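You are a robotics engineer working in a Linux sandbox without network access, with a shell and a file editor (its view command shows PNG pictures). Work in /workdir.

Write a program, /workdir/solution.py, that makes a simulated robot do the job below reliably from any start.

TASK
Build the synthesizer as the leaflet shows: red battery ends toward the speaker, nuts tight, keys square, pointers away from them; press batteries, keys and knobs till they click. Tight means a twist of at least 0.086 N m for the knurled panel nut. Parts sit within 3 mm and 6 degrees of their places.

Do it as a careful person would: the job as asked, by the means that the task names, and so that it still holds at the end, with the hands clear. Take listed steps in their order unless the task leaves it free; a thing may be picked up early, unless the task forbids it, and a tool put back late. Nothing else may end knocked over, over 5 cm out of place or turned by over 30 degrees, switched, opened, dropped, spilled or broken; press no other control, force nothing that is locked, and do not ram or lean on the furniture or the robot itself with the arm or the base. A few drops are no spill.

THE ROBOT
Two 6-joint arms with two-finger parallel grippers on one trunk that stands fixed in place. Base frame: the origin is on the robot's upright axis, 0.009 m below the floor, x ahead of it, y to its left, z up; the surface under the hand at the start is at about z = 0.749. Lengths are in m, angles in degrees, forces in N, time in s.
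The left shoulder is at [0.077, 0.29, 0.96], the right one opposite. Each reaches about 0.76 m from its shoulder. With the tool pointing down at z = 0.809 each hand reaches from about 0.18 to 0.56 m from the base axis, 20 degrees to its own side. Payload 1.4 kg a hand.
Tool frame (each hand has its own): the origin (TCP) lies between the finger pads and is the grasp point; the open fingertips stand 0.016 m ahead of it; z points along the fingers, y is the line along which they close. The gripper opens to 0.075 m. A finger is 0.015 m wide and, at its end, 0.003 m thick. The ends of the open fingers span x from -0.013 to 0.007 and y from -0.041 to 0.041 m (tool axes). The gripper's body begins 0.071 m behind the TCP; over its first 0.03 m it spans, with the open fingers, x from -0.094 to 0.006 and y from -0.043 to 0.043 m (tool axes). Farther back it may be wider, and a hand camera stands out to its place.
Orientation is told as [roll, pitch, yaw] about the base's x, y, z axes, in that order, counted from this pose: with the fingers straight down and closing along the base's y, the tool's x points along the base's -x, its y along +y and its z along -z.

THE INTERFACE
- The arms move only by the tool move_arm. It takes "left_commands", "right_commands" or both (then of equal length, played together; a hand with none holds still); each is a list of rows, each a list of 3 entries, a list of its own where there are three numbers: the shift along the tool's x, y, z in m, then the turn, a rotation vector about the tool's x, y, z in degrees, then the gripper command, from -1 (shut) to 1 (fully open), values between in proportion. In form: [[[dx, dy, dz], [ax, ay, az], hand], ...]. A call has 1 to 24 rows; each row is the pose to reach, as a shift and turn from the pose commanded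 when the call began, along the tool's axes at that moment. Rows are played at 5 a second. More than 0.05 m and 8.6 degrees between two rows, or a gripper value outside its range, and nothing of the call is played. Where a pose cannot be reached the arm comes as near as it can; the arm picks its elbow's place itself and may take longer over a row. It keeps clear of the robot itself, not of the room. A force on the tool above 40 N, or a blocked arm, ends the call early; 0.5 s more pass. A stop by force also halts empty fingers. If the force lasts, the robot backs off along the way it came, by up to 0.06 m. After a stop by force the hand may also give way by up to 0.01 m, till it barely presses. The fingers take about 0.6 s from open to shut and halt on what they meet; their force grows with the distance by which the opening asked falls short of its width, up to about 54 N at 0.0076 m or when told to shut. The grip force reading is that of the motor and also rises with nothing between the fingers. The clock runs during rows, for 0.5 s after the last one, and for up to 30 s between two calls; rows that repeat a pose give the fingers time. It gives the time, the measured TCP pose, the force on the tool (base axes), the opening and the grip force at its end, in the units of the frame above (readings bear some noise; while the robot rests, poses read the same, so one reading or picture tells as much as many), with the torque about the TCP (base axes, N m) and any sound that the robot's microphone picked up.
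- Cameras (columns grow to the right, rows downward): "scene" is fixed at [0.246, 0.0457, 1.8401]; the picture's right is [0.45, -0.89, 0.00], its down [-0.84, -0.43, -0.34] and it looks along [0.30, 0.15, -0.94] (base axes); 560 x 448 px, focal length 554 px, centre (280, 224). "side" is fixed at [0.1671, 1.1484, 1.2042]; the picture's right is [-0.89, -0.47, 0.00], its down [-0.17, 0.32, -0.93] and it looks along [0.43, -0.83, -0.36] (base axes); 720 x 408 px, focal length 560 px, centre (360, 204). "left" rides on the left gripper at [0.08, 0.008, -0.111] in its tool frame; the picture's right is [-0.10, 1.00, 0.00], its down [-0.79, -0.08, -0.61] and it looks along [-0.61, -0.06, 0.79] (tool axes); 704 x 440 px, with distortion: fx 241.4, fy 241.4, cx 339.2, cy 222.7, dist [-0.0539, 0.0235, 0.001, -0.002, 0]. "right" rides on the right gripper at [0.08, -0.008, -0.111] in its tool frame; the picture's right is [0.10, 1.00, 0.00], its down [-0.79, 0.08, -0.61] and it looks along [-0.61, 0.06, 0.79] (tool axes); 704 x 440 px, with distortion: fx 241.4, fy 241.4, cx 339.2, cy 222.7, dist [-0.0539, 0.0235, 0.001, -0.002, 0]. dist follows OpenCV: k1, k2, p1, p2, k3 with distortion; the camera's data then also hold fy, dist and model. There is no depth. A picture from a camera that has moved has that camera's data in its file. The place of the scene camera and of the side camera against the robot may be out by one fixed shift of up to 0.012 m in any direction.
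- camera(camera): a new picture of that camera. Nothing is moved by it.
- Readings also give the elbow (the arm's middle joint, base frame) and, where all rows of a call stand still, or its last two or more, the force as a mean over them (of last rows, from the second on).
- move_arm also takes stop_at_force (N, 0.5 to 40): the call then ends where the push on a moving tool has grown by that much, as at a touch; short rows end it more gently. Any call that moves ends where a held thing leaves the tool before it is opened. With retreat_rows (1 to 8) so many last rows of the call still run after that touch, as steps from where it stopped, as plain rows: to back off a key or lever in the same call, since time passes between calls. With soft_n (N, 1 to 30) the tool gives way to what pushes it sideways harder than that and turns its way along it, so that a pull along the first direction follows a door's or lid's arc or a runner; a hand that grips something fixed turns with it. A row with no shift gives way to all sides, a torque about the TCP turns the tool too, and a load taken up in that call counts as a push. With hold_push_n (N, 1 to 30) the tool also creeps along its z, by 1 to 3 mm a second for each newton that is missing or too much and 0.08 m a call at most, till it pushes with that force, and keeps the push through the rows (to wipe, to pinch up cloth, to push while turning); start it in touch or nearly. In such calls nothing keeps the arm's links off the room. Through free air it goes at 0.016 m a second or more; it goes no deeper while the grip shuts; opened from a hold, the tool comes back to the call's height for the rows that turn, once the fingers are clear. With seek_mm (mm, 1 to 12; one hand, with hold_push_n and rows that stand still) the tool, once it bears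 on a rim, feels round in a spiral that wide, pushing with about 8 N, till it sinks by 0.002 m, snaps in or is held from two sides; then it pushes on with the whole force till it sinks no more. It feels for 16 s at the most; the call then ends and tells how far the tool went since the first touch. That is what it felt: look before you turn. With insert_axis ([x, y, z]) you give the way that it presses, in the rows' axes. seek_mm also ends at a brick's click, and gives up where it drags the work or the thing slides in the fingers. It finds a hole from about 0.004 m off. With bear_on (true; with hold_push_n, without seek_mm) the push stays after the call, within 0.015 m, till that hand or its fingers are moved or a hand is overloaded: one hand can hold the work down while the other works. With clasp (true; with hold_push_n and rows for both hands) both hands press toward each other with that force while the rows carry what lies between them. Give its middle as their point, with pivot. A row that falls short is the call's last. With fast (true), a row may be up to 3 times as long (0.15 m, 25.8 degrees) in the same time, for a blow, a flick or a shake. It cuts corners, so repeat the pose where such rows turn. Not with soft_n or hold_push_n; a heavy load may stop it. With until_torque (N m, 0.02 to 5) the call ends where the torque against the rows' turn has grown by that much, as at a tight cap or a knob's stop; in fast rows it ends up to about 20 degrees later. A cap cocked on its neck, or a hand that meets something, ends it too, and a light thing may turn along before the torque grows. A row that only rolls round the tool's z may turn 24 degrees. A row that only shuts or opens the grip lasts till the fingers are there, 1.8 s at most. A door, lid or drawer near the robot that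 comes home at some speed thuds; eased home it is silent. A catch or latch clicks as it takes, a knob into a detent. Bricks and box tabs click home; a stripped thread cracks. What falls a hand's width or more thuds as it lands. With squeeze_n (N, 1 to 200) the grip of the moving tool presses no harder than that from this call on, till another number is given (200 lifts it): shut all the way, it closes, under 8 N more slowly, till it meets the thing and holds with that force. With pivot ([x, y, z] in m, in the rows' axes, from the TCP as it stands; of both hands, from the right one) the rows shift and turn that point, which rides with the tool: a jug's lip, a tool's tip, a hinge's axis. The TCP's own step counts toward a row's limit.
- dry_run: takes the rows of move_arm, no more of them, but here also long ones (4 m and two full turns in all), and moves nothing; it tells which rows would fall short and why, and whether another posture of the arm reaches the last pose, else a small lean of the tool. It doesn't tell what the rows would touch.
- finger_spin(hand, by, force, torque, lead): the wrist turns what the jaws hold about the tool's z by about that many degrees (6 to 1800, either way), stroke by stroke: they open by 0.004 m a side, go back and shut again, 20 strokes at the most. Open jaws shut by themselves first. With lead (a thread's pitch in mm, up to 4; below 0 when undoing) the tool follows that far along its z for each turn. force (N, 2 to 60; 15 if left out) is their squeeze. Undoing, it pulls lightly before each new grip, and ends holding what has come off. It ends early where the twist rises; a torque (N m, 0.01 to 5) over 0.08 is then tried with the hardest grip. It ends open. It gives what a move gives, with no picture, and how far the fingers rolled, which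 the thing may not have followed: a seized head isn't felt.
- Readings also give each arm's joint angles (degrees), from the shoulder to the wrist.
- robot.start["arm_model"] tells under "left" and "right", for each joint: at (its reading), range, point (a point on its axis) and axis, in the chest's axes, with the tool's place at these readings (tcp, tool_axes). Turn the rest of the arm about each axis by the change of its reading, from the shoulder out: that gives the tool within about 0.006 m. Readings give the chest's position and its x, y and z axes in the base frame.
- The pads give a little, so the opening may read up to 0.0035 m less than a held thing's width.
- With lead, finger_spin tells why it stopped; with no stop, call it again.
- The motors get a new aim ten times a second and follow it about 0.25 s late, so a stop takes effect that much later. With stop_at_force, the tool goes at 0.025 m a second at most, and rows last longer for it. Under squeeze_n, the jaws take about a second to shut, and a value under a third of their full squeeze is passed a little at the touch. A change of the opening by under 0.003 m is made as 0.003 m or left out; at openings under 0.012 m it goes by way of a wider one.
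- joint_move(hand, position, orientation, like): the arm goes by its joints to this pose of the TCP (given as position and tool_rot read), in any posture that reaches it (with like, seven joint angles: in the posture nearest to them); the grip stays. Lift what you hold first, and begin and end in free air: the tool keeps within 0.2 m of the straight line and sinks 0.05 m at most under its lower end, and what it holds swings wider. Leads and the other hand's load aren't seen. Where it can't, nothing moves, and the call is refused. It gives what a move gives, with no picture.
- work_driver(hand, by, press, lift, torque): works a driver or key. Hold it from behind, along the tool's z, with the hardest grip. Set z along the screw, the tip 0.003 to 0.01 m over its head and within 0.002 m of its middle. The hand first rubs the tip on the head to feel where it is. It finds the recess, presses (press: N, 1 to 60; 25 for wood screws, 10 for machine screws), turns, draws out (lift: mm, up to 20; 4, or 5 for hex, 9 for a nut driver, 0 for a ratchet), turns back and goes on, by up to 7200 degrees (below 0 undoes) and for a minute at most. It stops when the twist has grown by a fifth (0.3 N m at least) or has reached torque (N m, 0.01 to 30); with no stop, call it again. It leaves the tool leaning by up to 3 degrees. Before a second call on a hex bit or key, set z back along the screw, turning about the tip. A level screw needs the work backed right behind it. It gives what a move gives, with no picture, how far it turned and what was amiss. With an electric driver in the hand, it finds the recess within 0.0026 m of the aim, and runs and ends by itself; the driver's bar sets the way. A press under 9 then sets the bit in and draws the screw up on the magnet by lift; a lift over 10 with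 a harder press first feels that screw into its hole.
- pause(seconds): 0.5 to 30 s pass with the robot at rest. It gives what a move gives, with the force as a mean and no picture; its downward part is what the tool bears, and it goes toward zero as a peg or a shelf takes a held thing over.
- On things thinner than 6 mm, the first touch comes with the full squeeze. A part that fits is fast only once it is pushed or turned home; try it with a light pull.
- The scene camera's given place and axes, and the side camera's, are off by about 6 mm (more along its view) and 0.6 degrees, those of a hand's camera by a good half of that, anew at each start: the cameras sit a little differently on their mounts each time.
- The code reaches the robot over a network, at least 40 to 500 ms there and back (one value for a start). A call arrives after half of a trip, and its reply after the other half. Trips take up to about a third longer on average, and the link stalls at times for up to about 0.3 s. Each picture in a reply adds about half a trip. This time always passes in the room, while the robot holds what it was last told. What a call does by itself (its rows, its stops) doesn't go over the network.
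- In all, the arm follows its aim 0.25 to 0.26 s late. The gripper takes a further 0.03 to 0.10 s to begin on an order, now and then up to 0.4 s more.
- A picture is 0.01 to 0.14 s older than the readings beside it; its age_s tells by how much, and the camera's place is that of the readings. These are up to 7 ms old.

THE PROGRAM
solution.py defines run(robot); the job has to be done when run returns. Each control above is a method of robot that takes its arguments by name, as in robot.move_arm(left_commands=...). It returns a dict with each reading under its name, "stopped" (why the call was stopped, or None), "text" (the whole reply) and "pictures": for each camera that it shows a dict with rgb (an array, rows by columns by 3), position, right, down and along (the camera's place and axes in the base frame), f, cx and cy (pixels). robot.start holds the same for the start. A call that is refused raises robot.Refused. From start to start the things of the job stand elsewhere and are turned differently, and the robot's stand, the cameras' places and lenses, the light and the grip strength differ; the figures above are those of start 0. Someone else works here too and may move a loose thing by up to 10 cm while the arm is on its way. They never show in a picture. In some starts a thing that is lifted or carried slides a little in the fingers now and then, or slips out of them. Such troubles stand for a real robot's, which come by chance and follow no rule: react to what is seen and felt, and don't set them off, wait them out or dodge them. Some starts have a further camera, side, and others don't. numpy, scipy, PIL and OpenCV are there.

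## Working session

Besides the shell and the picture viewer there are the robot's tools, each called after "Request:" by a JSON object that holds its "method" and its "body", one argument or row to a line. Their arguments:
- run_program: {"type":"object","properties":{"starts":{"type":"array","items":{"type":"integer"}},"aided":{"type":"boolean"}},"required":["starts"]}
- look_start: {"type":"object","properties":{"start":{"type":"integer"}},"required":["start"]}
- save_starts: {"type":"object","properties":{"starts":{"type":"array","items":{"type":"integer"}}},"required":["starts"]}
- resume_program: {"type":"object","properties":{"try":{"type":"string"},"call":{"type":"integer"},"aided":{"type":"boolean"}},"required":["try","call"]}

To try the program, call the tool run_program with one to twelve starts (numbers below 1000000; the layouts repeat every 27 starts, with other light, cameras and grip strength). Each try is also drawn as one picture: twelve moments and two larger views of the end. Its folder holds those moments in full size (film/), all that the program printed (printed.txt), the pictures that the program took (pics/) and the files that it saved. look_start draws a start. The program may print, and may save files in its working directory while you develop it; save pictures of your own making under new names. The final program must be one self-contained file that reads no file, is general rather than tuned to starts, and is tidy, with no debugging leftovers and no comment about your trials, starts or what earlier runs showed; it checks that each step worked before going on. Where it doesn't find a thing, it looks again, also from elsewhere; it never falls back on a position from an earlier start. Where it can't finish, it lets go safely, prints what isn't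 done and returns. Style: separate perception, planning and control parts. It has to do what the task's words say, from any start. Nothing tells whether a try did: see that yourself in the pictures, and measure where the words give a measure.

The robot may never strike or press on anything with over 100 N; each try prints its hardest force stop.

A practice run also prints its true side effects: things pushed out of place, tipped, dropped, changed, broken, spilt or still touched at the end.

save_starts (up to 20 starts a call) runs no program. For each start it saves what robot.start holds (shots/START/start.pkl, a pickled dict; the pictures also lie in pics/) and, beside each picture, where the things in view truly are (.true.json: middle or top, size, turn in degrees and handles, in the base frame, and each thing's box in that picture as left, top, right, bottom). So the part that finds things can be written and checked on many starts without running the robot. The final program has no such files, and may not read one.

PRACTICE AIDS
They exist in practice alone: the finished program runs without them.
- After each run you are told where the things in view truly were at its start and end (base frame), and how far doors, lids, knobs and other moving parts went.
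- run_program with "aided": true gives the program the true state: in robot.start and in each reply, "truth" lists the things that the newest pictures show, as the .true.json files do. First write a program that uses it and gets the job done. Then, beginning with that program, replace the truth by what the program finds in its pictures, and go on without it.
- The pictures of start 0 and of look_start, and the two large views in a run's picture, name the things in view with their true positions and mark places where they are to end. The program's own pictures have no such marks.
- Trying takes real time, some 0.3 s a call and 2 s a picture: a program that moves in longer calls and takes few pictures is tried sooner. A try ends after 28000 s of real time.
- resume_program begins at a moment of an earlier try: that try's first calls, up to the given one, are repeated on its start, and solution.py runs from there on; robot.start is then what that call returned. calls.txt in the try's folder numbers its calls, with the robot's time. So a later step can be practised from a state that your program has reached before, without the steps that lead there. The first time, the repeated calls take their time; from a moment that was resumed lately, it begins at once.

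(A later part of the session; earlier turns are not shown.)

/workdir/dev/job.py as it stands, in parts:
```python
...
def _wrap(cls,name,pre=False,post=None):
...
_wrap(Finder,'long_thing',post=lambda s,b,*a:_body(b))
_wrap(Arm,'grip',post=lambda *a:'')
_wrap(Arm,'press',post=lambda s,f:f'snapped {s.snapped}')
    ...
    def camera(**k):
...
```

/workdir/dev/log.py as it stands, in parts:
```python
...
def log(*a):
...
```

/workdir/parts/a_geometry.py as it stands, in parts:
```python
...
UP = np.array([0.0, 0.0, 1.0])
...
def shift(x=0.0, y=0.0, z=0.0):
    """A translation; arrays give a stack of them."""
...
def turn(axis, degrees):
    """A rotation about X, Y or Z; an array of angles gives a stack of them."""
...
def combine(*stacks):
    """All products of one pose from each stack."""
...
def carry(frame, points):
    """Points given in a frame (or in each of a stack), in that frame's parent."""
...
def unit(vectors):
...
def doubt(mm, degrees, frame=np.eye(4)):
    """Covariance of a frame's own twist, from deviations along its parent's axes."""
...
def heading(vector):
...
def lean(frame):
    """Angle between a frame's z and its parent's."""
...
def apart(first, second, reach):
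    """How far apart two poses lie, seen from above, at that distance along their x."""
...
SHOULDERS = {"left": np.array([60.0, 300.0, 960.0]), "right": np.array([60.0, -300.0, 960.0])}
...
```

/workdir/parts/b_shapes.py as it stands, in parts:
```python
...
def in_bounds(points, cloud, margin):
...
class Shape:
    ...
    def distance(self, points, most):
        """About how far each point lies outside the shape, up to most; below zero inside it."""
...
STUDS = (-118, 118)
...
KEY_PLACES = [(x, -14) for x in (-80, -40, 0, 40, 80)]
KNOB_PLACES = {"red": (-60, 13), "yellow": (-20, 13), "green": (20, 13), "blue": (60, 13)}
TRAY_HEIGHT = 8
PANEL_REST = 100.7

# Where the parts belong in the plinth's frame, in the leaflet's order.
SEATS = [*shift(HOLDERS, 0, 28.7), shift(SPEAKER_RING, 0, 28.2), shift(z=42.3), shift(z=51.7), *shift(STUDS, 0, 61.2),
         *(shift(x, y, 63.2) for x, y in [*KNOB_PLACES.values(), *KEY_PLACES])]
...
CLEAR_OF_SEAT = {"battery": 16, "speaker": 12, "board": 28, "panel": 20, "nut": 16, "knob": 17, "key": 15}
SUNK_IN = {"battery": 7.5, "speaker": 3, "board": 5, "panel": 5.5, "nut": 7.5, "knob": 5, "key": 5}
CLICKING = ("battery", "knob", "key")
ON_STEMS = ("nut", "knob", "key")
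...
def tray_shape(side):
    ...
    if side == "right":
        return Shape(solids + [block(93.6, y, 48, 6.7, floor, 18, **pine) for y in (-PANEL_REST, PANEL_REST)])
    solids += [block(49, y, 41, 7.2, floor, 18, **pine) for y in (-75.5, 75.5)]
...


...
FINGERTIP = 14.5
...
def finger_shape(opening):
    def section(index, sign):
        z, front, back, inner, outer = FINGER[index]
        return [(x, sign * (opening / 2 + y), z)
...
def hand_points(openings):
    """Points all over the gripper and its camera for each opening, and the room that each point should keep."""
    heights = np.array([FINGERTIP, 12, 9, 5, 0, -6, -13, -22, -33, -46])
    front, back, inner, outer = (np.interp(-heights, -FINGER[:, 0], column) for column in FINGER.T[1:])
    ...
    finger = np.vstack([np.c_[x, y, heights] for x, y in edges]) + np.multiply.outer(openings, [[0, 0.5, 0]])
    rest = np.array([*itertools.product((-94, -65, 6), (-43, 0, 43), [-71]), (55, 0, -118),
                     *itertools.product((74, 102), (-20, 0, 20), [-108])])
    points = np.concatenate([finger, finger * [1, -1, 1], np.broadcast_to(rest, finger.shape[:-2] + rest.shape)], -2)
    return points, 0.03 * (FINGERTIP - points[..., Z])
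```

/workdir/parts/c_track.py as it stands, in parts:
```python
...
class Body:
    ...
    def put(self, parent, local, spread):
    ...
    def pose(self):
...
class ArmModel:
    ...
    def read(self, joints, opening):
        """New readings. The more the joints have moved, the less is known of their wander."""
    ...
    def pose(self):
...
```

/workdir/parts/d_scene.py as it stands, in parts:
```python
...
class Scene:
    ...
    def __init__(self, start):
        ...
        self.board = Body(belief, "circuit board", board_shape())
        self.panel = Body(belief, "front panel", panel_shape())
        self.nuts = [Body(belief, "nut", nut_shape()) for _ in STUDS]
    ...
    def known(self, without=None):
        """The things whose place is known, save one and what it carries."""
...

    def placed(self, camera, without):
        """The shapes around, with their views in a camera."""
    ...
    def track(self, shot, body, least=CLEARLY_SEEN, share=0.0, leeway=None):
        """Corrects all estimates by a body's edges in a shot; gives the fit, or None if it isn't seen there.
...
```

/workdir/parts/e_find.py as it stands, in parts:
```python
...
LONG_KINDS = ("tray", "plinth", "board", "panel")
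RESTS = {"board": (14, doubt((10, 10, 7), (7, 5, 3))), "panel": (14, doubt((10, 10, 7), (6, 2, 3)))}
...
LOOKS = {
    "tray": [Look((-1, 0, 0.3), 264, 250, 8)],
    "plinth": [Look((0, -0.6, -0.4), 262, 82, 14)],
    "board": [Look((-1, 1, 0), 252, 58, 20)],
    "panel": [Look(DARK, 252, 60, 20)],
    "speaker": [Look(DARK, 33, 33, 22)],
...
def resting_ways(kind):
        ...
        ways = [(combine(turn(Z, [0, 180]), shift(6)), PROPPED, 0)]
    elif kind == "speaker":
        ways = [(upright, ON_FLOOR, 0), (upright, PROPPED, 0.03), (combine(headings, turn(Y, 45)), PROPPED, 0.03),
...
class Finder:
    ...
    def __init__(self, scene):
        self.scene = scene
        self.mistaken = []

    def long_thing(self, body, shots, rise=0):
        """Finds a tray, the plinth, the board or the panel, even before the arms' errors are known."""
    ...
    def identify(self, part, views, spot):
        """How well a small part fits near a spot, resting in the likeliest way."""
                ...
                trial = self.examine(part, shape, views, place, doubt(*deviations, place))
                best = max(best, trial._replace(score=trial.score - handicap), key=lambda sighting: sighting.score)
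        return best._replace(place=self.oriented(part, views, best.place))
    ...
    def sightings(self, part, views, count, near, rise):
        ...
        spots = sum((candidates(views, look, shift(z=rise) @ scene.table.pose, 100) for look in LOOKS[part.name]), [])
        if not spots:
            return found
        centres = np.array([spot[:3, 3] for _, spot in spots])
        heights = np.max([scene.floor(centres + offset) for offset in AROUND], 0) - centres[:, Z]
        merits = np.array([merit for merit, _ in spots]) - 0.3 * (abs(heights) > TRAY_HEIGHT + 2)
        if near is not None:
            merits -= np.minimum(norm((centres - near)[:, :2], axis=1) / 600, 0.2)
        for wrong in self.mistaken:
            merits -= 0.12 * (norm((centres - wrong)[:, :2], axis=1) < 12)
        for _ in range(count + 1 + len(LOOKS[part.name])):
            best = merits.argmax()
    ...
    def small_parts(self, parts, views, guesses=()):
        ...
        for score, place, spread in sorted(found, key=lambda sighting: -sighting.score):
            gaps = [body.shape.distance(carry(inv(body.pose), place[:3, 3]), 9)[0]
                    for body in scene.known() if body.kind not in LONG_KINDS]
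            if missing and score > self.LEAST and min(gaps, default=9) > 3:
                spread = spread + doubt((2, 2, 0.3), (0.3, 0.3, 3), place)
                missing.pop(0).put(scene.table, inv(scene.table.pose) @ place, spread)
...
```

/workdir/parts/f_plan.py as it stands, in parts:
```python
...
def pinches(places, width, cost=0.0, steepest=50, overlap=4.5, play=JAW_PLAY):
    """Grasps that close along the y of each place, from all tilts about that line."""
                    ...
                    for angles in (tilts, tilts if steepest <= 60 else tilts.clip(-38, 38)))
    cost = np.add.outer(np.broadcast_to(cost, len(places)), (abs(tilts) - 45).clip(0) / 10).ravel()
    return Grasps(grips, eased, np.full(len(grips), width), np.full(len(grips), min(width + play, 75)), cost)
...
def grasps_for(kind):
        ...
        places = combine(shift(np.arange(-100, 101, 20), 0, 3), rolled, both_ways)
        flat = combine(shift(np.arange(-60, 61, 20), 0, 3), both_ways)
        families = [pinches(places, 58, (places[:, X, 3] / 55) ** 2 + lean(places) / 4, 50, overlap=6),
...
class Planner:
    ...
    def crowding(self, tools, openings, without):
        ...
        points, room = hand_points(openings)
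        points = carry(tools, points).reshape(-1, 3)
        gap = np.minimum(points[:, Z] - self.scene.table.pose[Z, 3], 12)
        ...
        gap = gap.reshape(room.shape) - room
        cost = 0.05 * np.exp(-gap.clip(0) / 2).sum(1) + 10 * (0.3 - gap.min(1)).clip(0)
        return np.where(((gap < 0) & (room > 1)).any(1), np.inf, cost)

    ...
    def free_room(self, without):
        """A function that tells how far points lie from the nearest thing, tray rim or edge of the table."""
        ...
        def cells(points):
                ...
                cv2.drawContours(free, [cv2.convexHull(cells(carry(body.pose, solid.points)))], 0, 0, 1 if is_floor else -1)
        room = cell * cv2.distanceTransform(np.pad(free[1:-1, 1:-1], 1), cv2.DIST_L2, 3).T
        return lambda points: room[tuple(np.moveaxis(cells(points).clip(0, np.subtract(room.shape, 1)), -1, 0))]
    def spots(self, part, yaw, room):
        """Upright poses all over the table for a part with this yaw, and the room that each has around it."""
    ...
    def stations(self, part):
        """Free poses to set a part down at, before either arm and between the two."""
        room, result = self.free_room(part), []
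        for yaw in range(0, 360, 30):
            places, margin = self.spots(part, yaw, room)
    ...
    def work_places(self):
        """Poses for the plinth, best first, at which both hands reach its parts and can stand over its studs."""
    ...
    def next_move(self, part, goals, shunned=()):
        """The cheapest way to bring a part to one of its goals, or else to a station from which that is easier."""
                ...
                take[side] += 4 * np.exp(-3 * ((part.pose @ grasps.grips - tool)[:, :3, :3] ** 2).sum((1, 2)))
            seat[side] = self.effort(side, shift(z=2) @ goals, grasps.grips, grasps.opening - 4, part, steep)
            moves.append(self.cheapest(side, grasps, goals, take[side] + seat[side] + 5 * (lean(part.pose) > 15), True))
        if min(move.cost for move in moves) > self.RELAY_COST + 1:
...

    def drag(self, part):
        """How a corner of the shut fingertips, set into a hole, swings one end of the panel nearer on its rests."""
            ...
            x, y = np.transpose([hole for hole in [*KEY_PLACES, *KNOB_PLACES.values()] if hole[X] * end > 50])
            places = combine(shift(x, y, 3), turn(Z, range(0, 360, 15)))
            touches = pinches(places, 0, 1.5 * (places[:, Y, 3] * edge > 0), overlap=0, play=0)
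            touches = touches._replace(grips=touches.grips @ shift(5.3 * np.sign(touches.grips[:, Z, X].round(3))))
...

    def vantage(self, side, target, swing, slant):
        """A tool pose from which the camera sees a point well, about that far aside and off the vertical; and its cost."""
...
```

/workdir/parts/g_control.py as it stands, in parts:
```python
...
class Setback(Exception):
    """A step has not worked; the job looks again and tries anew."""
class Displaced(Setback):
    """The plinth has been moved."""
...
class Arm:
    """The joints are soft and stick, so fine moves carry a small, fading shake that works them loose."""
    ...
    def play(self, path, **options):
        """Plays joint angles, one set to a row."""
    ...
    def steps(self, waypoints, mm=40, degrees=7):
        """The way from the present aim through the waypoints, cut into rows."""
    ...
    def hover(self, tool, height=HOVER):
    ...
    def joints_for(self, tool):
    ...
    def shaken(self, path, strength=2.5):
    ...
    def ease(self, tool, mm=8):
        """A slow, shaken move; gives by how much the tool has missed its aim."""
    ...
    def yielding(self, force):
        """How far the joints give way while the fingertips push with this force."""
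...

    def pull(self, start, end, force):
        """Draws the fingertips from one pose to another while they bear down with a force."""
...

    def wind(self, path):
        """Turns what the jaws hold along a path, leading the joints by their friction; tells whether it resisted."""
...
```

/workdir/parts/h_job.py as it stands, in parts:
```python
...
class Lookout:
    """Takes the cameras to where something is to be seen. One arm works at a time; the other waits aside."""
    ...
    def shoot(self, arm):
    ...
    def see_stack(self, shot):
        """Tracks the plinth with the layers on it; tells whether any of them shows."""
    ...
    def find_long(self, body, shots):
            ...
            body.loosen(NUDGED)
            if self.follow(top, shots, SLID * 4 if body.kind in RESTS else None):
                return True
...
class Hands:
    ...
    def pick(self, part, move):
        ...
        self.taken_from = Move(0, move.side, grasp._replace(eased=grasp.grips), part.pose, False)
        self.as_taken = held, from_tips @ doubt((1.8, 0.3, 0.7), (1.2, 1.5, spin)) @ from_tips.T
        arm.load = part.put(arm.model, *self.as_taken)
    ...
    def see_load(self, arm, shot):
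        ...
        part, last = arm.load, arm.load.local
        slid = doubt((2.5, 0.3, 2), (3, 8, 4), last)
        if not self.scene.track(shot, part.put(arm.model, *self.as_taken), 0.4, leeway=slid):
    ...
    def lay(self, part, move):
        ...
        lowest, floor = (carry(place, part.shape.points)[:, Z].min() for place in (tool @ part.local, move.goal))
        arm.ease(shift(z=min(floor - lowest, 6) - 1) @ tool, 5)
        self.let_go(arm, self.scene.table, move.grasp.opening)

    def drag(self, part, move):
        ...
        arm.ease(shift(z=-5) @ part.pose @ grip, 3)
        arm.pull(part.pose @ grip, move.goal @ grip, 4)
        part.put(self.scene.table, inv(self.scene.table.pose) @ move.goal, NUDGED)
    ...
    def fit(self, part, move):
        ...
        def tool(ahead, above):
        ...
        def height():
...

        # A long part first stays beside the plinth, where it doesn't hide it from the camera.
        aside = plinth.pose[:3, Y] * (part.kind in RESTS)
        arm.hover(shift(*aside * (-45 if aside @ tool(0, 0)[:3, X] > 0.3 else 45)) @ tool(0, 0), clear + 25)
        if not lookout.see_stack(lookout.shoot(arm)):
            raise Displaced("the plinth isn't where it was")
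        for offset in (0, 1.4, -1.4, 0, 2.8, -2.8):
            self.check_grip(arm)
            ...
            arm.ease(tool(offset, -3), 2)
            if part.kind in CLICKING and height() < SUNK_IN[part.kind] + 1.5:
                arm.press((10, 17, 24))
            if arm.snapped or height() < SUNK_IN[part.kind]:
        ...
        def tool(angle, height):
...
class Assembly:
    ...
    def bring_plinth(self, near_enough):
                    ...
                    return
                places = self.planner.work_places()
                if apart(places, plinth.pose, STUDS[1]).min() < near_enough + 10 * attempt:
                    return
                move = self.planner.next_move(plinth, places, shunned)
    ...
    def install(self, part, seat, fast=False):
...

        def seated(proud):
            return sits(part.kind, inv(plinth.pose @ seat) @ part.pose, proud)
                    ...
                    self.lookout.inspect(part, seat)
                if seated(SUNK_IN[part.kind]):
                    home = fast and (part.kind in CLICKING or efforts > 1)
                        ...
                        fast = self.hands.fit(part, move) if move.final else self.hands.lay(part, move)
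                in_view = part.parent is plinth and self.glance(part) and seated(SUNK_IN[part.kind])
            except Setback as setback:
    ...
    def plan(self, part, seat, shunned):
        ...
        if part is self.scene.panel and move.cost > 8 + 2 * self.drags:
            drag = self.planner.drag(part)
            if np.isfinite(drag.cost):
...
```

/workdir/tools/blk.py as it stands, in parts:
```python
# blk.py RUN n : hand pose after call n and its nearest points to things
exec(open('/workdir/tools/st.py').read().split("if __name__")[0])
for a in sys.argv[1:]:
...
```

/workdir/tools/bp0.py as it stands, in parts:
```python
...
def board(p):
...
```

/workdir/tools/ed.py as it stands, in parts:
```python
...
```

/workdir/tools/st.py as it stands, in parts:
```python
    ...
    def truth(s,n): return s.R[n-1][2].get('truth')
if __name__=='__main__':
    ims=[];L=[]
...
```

```bash
cd /workdir && cat > tools/held.py <<'E'
# held.py RUN.. : true error of the held part against the stack at each first descent
exec(open('/workdir/tools/st.py').read().split("if __name__")[0])
for run in sys.argv[1:]:
    r=Run(run); ns=list(r.S); out=[]; last=None; sc=r.sc; M=sc.belief.members
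    for i,n in enumerate(ns[20:-1],20):
        held=[b for b,x in zip(M,r.S[n][1:]) if len(x)==2 and b in sc.parts and x[0] is not None and isinstance(M[x[0]],ArmModel)]
        if not held: last=None; continue
        b=held[0]
        if last is None: last=0; first=r.S[n][1+M.index(b)][1]
        last+=1
        if last!=2 or b.kind not in ON_STEMS: continue
        sh=r.at(n); arm=sc.arms[sh.side]; T=r.truth(n); tb=[t for t in T if b.name in t['name']]; tp=[t for t in T if t['name']=='front panel']
        if not tb or not tp: continue
        Lookout(None,sc,None).see_stack(sh); t=min(tb,key=lambda t:norm(tpose(t)[:3,3]-b.pose[:3,3])); P=tpose(tp[0]); es=[]
        for k in (0,1):
            e=carry(inv(sc.panel.pose),b.pose[:3,3])[0]-carry(inv(P),tpose(t)[:3,3])[0]; es.append((turn(Z,-heading(arm.pose[:3,0]))@P)[:3,:3]@e); sc.track(sh,b,.4)
        out.append(f"{n}{b.name[:2]}{sh.side[0]}{lean(arm.pose)-180:.0f} {es[0][0]:.1f},{es[0][2]:.1f}>{es[1][0]:.1f},{es[1][1]:.1f},{es[1][2]:.1f} t{t['tilt']}")
    print(run,' | '.join(out))
E
python tools/held.py 018_start22 018_start1 018_start2 018_start12; for s in 1 2 12 22; do grep -a -h '^> fit\|ease 2.*o' runs/018_start$s/log.txt | sed -E 's/> fit ([a-z]+ )?([a-z]+) Move.*/| \2/; s/ *ease 2 \[.* ([-0-9.]+) *\] o(.*)/\1/' | tr '\n' ' '; echo; done
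```

```text
018_start22 408nul-0 0.7,-0.9>-0.2,-0.1,-1.3 t0 | 570nur-0 -1.9,-1.1>-1.3,0.1,-1.2 t1 | 738rel-1 1.0,-0.9>-0.7,0.6,-0.9 t1 | 809yel-1 -0.4,-0.6>-1.0,0.7,-1.0 t0 | 840grr-0 -0.0,-0.9>-0.1,-0.2,-0.9 t0 | 901grr-0 -0.6,-0.6>-0.4,-1.0,-0.4 t1 | 993kel-0 0.2,-1.3>0.2,-0.6,-1.3 t0 | 1049kel-0 -0.1,-0.4>0.1,-0.4,-0.3 t1 | 1155kel-9 10.3,-1.4>10.4,5.1,-1.6 t1 | 1191kel-9 -0.2,-1.5>-1.0,-0.2,-1.4 t1
018_start1 472nur-0 -0.4,-1.2>-1.3,-0.4,-1.4 t1 | 635rel-0 0.1,-1.8>-0.9,-0.3,-1.6 t0 | 672yel-10 0.2,-2.5>-0.9,-0.9,-2.3 t0 | 707grl-10 0.8,-1.7>-0.6,-0.6,-2.0 t0 | 811kel-1 2.0,-1.5>0.4,-0.1,-1.0 t0 | 873kel-0 0.6,-2.4>-0.1,-0.6,-2.5 t1 | 923kel-0 1.5,-2.5>0.6,-0.2,-2.5 t1 | 975kel-0 1.3,-1.9>1.3,-0.3,-1.9 t0 | 1000ker-0 -0.6,-3.2>-2.3,0.7,-3.4 t0
018_start2 230nul-0 0.1,-2.5>-0.6,0.0,-2.8 t0 | 380nul-1 0.0,-1.7>-1.3,0.8,-1.4 t1 | 513rel-0 0.3,-0.7>-0.0,0.5,-0.7 t0 | 556yel-0 0.9,-1.0>0.4,0.6,-1.2 t1 | 598grl-10 0.8,-0.8>-0.1,-0.2,-1.2 t0 | 678kel-0 0.4,-2.4>0.3,-0.2,-2.5 t1 | 730kel-10 0.8,-2.1>0.0,0.2,-2.0 t1 | 802kel-0 0.3,-1.8>-0.4,-0.3,-2.1 t0 | 853kel-0 0.1,-2.3>-0.4,-0.6,-2.6 t1 | 903kel-0 1.7,-1.3>0.2,-1.5,-1.7 t0
018_start12 263nul-0 0.1,6.4>5.3,0.3,6.0 t1 | 346nul-0 0.7,-1.3>-0.2,-0.3,-1.9 t0 | 471nur-1 -0.2,-1.7>-0.9,0.5,-1.8 t1 | 686rel-1 -0.2,0.0>-1.0,0.8,-0.5 t1 | 743rel-0 -0.1,0.3>-0.4,-0.3,0.1 t0 | 793yel-0 0.6,0.0>-0.5,0.4,-0.4 t0 | 872grr-0 -0.1,-1.4>-0.5,0.3,-1.0 t1 | 1002kel-0 0.3,-1.5>-0.2,0.2,-1.4 t0 | 1051kel-0 0.7,-0.7>0.4,-0.3,-0.3 t0 | 1082ker-0 -0.9,-2.1>-1.2,0.1,-2.0 t0 | 1107ker-0 -0.4,-2.4>-0.4,-0.3,-2.2 t0 | 1142ker-0 0.5,-2.3>-0.5,-0.0,-2.2 t1
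| battery 11. 10.2 10.6 10.2 10.2 10.7 | battery 7.7 | battery 7. | speaker 9.1 9.2 8.9 2.6 | board 2.8 | panel 4.1 | nut 6.7 | knob 4.3 | knob 3.6 | knob 3.5 | knob 3.8 | key 3.7 | key 2.4 | key 9.7 2.8 | key 2.6 | key 8.4 8.7 2.1 
| battery 4.7 | battery 4. | speaker 3.3 | board 3.2 | panel 3.8 | nut 6. | nut 12. 11.8 5.2 | knob 13.1 13.4 4.4 | knob 13.4 13.1 4.6 | knob 12.8 12.7 3.9 | knob 12.6 12.7 3.9 | key 9.5 2.6 | key 9.7 9.8 9.5 4.4 | key 2.6 | key 2.8 | key 3. 
| battery 7.6 | battery 6.3 | speaker 2.8 | board 2.8 | panel 6.5 | nut 13.7 12.9 19.5 18.9 12.6 18.8 | nut 6.2 | nut 6.2 | knob 13.1 13. 12.9 12.9 13. 13.2 | knob 4.8 | knob 3.9 | knob 13.4 12.9 13.1 4. | knob 12.6 13.3 4.3 | key 3.1 | key 3.2 | key 2.3 | key 9.1 2.3 | key 1.8 
| battery 7.8 | battery 7.9 | speaker 3.3 | board 3.8 | panel 4.5 | nut 13.1 13. 6.5 | nut 12.5 12.4 5.5 | knob 12.7 12.8 3.7 | knob 3.8 | knob 12.7 12.5 12.4 12.6 12.4 12.6 | knob 4.5 | knob 13.6 4.4 | key 3.4 | key 10.3 1.1 | key | key 11. 3.7 | key 
```

```bash
cd /workdir && python tools/blk.py 018_start1 348 | head -1; grep -a -m1 '# 348' runs/018_start1/log.txt; cat > /tmp/e.py <<'E'
exec(open('tools/ed.py').read())
ed('b_shapes',
 ('SUNK_IN = {','CLICKING'), 'SUNK_IN = {"battery": 6.3, "speaker": 3, "board": 5, "panel": 5.5, "nut": 6.5, "knob": 5.5, "key": 3.5}\n',
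 ('    heights = np.array([FINGERTIP','    front, back'), '    heights = np.array([FINGERTIP, 12, 9, 5, 0, -6, -13, -21, -30, -40, -50])\n',
 ('    rest = np.array([*itertools','    points = np.concatenate([finger'), '''    rest = np.array([*itertools.product((-94, -80), np.linspace(-43, 43, 8), [-71]), (55, 0, -118),
                     *itertools.product((-62, -40, -17, 6), (-43, 43), [-71]),
                     *itertools.product((74, 88, 102), (-20, -7, 7, 20), [-108])])
''',
 'return points, 0.03 * (FINGERTIP', 'return points, 0.055 * (FINGERTIP',
 'PANEL_REST = 100.7\n','', '(-PANEL_REST, PANEL_REST)','(-100.7, 100.7)')
ed('d_scene','    def placed(self','''    def gaps(self, points, most, without=None):
        """How far each point lies from the nearest known thing, up to most."""
        result = np.minimum(points[:, Z] - self.table.pose[Z, 3], most)
        for body in self.known(without):
            near = np.flatnonzero(in_bounds(points, carry(body.pose, body.shape.points), most))
            result[near] = np.minimum(result[near], body.shape.distance(carry(inv(body.pose), points[near]), most))
        return result

    def placed(self''')
ed('e_find',
 '''                best = max(best, trial._replace(score=trial.score - handicap), key''','''                sunk = 6 - self.scene.gaps(trial.place[None, :3, 3], 6, part)[0]
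                best = max(best, trial._replace(score=trial.score - handicap - 0.1 * sunk), key''',
 '''        if not spots:
''','''        if near is not None:
            spots.append((0.6, shift(*near[:2], rise) @ scene.table.pose))
        if not spots:
''',
 ('        for _ in range(count + 1 + len(LOOKS','        return found\n\n    def confirm'), '''        while len(found) < count + 8 and merits.max() > 0.15:
            best = merits.argmax()
            sighting = self.identify(part, views, spots[best][1])
            found.append(sighting._replace(score=sighting.score + 0.4 * (merits[best] - 0.55)))
            merits[norm(centres - centres[best], axis=1) < (8 if sighting.score > self.SURE else 4)] = 0
            if len(found) > count + len(LOOKS[part.name]) and sum(each.score > self.SURE for each in found) >= count:
                break
''',
 ('            gaps = [body.shape.distance','                spread = spread + doubt((2'), '''            gaps = [norm(body.pose[:3, 3] - place[:3, 3]) for body in scene.known() if body.kind not in LONG_KINDS]
            if missing and score > self.LEAST and min(gaps, default=np.inf) > 12:
''')
ed('f_plan',
 ('        flat = combine(shift(np.arange(-60','    elif kind == "speaker"'), '''        flat = pinches(combine(shift(np.arange(-60, 61, 10), 0, 0.5), both_ways), 58, steepest=25, overlap=0)
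        slant, off_centre = abs(flat.grips[:, Z, X]), abs(flat.grips[:, X, 3])
        off_floor = shift(z=5.6 * slant) @ flat.grips
        families = [pinches(places, 58, (places[:, X, 3] / 55) ** 2 + lean(places) / 4, 50, overlap=6),
                    flat._replace(grips=off_floor, eased=off_floor, cost=(2 + (off_centre / 40) ** 2) * (1 + 3 * slant))]
''',
 '''        self.scene = scene

    def strain''','''        self.scene = scene
        self.obstructed = []

    def strain''',
 ('        points = carry(tools, points).reshape(-1, 3)','        cost = 0.05'), '        gap = self.scene.gaps(carry(tools, points).reshape(-1, 3), 14, without).reshape(room.shape) - room\n',
 '(room > 1)','(room > 2)',
 '        room = cell * cv2.dist','''        for points in self.obstructed:
            cv2.fillConvexPoly(free, cv2.convexHull(cells(points)), 0)
        room = cell * cv2.dist''',
 '''before either arm and between the two."""
        room, result = self.free_room(part), []
''','''before either arm and between the two; the panel may also rest on the stems."""
        room, result = self.free_room(part), []
        if part is self.scene.panel:
            result += list(self.scene.board.pose @ shift([-12, 12], 0, self.scene.board.shape.points[:, Z].max()))
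''',
 '(abs(tilts) - 45).clip(0) / 10).ravel()','(abs(tilts) - 45).clip(0) / 10 + 2 * (abs(tilts) > 65)).ravel()',
 '''else 14
''','''else 14
        blind = ((110 - (grasps.grips @ self.scene.mounts["left"])[:, Z, 3]).clip(0) / 20) ** 2
''',
 'grasps.opening - 4, part, steep)\n','grasps.opening - 4, part, steep) + blind\n',
 ('    def drag(self','            places = combine(shift(x, y, 3), turn'), '''    def drag(self, part, distance):
        """How a corner of the shut fingertips, set into a hole, draws the panel nearer and turns it toward the arm."""
        grasps, moves = grasps_for(part.kind), []
        for side, shoulder in SHOULDERS.items():
            end, edge = unit(carry(inv(part.pose), shoulder)[0, :2])
            step = shift(distance * end, distance * edge) @ turn(Z, 8.5 * np.tanh(6 * end * edge))
            swung = part.pose @ np.array([np.eye(4), step, step @ step])
            x, y = np.transpose([hole for hole in [*KEY_PLACES, *KNOB_PLACES.values()] if hole[X] * np.sign(end) > 50])
''',
 '1.5 * (places[:, Y, 3] * edge > 0)','4 * (places[:, Y, 3] * edge > 0)',
 '    def vantage(self','''    def beside(self, side, tool, height):
        """A tool pose near this one at which a long load, that much higher, doesn't hide the plinth from the camera."""
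        across = self.scene.plinth.pose[:3, Y]
        offsets = np.outer([55, 40, -55, -40, 25, -25, 0], across) * (-1 if across @ tool[:3, X] > 0.3 else 1)
        tools = shift(*offsets.T) @ tool
        return tools[np.argmin(self.strain(side, shift(z=height) @ tools).clip(0, 9) + np.arange(len(tools)) / 2)]

    def vantage(self''')
ed('g_control',
 ('    def pull(self','    def wind('), '''    def rub(self, tool, inner, outer):
        """Rubs the load around a pose in a widening spiral, bearing down lightly."""
        bearing = self.yielding(-2.5 * UP)
        offsets = turn(Z, np.arange(24) * 30)[:, :3, X] * np.linspace(inner, outer, 24)[:, None]
        path = [self.joints_for(shift(*offset) @ tool) + bearing for offset in offsets]
        self.play(self.shaken(path)[:23] + path[-1:])

    def pull(self, start, end):
        """Draws the fingertips from one pose to another while they bear down, leading them till they are there."""
        bearing, way, begun = self.yielding(-3 * UP), (end - start)[:3, 3], self.model.pose
        self.play(self.steps([self.joints_for(start) + bearing], 6, 2))
        for lead in range(-8, 25, 4):
            self.play(self.shaken(self.steps([self.joints_for(shift(*lead * unit(way)) @ end) + bearing], 3, 2), 1))
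            if (self.model.pose - begun)[:3, 3] @ unit(way) > norm(way) - 3:
                break
        self.play(self.steps([self.model.reading + self.droop], 12, 4))

''')
ed('h_job',
 'SLID * 4 if body.kind in RESTS else None','SLID * 4 if top is body and body.kind != "tray" else None',
 'doubt((1.8, 0.3, 0.7), (1.2, 1.5, spin))','doubt((0.9, 0.3, 0.6), (1.2, 1.5, spin))',
 'doubt((2.5, 0.3, 2), (3, 8, 4), last)','doubt((1.5, 0.3, 4), (3, 4, 3), last)',
 '''        arm.ease(shift(z=min(floor - lowest, 6) - 1) @ tool, 5)
''','''        if arm.ease(shift(z=min(floor - lowest, 8) - 1) @ tool, 5)[Z] > 7 and move is not self.taken_from:
            self.planner.obstructed.append(carry(move.goal, 0.7 * part.shape.points))
            raise Setback(f"something lies under the {part.name}")
''',
 'move.goal @ grip, 4)','move.goal @ grip)',
 ('        # A long part first stays','        if not lookout.see_stack(lookout.shoot(arm)):\n            raise Displaced("the plinth isn\'t where it was")\n        for offset'),
 '        arm.hover(self.planner.beside(move.side, tool(0, 0), clear + 25) if part.kind in RESTS else tool(0, 0), clear + 25)\n',
 '(0, 1.4, -1.4, 0, 2.8, -2.8)','(0, -1.4, 1.4, -3, 3)',
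 '''            if part.kind in CLICKING and height() < SUNK_IN[part.kind] + 1.5:
''','''            rim = height()
            for radii in ((0.5, 3), (3, 4.5), (4.5, 6)) if SUNK_IN[part.kind] < rim else ():
                arm.rub(tool(offset, rim), *radii)
                if height() < rim - 2:
                    arm.ease(tool(offset, -3), 2)
                    break
            if part.kind in CLICKING and height() < SUNK_IN[part.kind] + 1:
''',
 'self.planner.drag(part)','self.planner.drag(part, 9 if self.drags < 2 else 20)',
 'if seated(SUNK_IN[part.kind]):','if seated():','and seated(SUNK_IN[part.kind])','and seated()','def seated(proud):','def seated(proud=SUNK_IN[part.kind] + 1.5):',
 '''                places = self.planner.work_places()
                if apart(places, plinth.pose, STUDS[1]).min() < near_enough + 10 * attempt:
''','''                if lean(plinth.pose) > 3:
                    self.planner.obstructed.append(carry(plinth.pose, 0.7 * plinth.shape.points))
                places = self.planner.work_places()
                if lean(plinth.pose) < 3 and apart(places, plinth.pose, STUDS[1]).min() < near_enough + 10 * attempt:
''')
ed('dev/job',"_wrap(Arm,'grip'","""def _rub(self,tool,a,b,_f=Arm.rub):
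    _f(self,tool,a,b); log('   rub',(self.model.pose-tool)[:3,3].round(1))
Arm.rub=_rub
_wrap(Arm,'grip'""")
E
python /tmp/e.py && python build.py log job && cat > /tmp/t.py <<'E'
exec(open('/workdir/tools/plan0.py').read().split("if __name__")[0])
for i in (6,20,13,17,11,22,9,16,0,26,7,3):
    sc=scene_from_truth(i); pl=Planner(sc); sc.plinth.local=shift(310,250 if i in(6,20) else 140,0)@turn(Z,-90); sc.board.put(sc.plinth,SEATS[3],doubt(1,1)); out=[]; t0=time.time(); k=0
    for _ in range(5):
        m=pl.next_move(sc.panel,combine(sc.plinth.pose,SEATS[4])); out.append(say(sc,sc.panel,m)+f' z{m.goal[2,3]:.0f}')
        if m.cost>8+2*k: m=pl.drag(sc.panel,9); out.append('D '+say(sc,sc.panel,m)); k+=1
        if m.final: break
        sc.panel.local=inv(sc.table.pose)@m.goal
    print(i,' | '.join(out).replace(' w58','').replace(' w0',''),round(time.time()-t0))
E
python /tmp/t.py; python tools/ins.py 018_start1 nut 394 408 018_start22 nut 525
```

```text
348 right [315. -53. 783.] x [ 0.76 -0.04  0.65] z [ 0.65 -0.03 -0.76] [  64.   33.  138.  -10.   35. -113.] [-0.2, -0.4, 1.8] [-0.01, 0.02, 0.01]
  # 348 move_arm 741.4  ["right hand out of reach, approached as far as the arm can: row 3 (row 3: the arm would meet the robot's body; short by 0.004 m and 1.0 degrees)"]
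2190 lines
6 lF inf t50 x-97 z787 | D lr 5.2 t45 x-59 | lF 8.2 t30 x-98 z787 1
20 lF inf t50 x-97 z787 | D lr 5.9 t45 x-59 | lF 8.6 t25 x-99 z787 1
13 lr 14.4 t50 x-97 z803 | D lr 4.5 t45 x-59 | lr 6.9 t50 x-37 z803 | lF 0.2 t0 x0 z789 2
17 rr 10.9 t50 x57 z811 | D rr 3.4 t40 x59 | rr 5.5 t45 x38 z811 | lF 0.2 t0 x0 z797 2
11 lr 11.0 t40 x-98 z809 | D rr 4.4 t40 x59 | rr 8.8 t50 x17 z809 | lF 0.2 t0 x0 z795 2
22 rF 44.4 t13 x99 z783 | D rr 2.7 t35 x59 | rr 5.1 t45 x18 z797 | lF 0.2 t0 x0 z783 2
9 rr 52.2 t41 x-2 z802 | D rr 3.4 t35 x59 | rr 6.5 t30 x38 z802 | lF 0.2 t0 x0 z788 2
16 rr 52.0 t36 x18 z808 | D rr 3.4 t35 x59 | rr 6.5 t30 x38 z808 | lF 0.2 t0 x0 z794 2
0 rr 5.6 t45 x18 z815 | lF 0.2 t0 x0 z801 1
26 rr 5.4 t45 x18 z816 | lF 0.2 t0 x0 z802 1
7 rr 6.1 t30 x18 z798 | lF 0.2 t0 x0 z784 1
3 rF 4.1 t11 x39 z797 1
394 ['0.48@[345. 215. 811.] t90 b[0.28 0.  ]', '0.42@[350. 214. 811.] t90 b[ 0.   -0.02]'] 3.6s
408 ['0.24@[311. 189. 811.] t90 b[-0.21  0.  ]', '0.19@[336. 168. 811.] t90 b[ 0.  -0.2]'] 4.5s
525 ['0.82@[ 436. -320.  750.] t0 b[1.44 0.  ]', '0.20@[ 392. -306.  752.] t90 b[ 0.  -0.1]'] 3.9s
```

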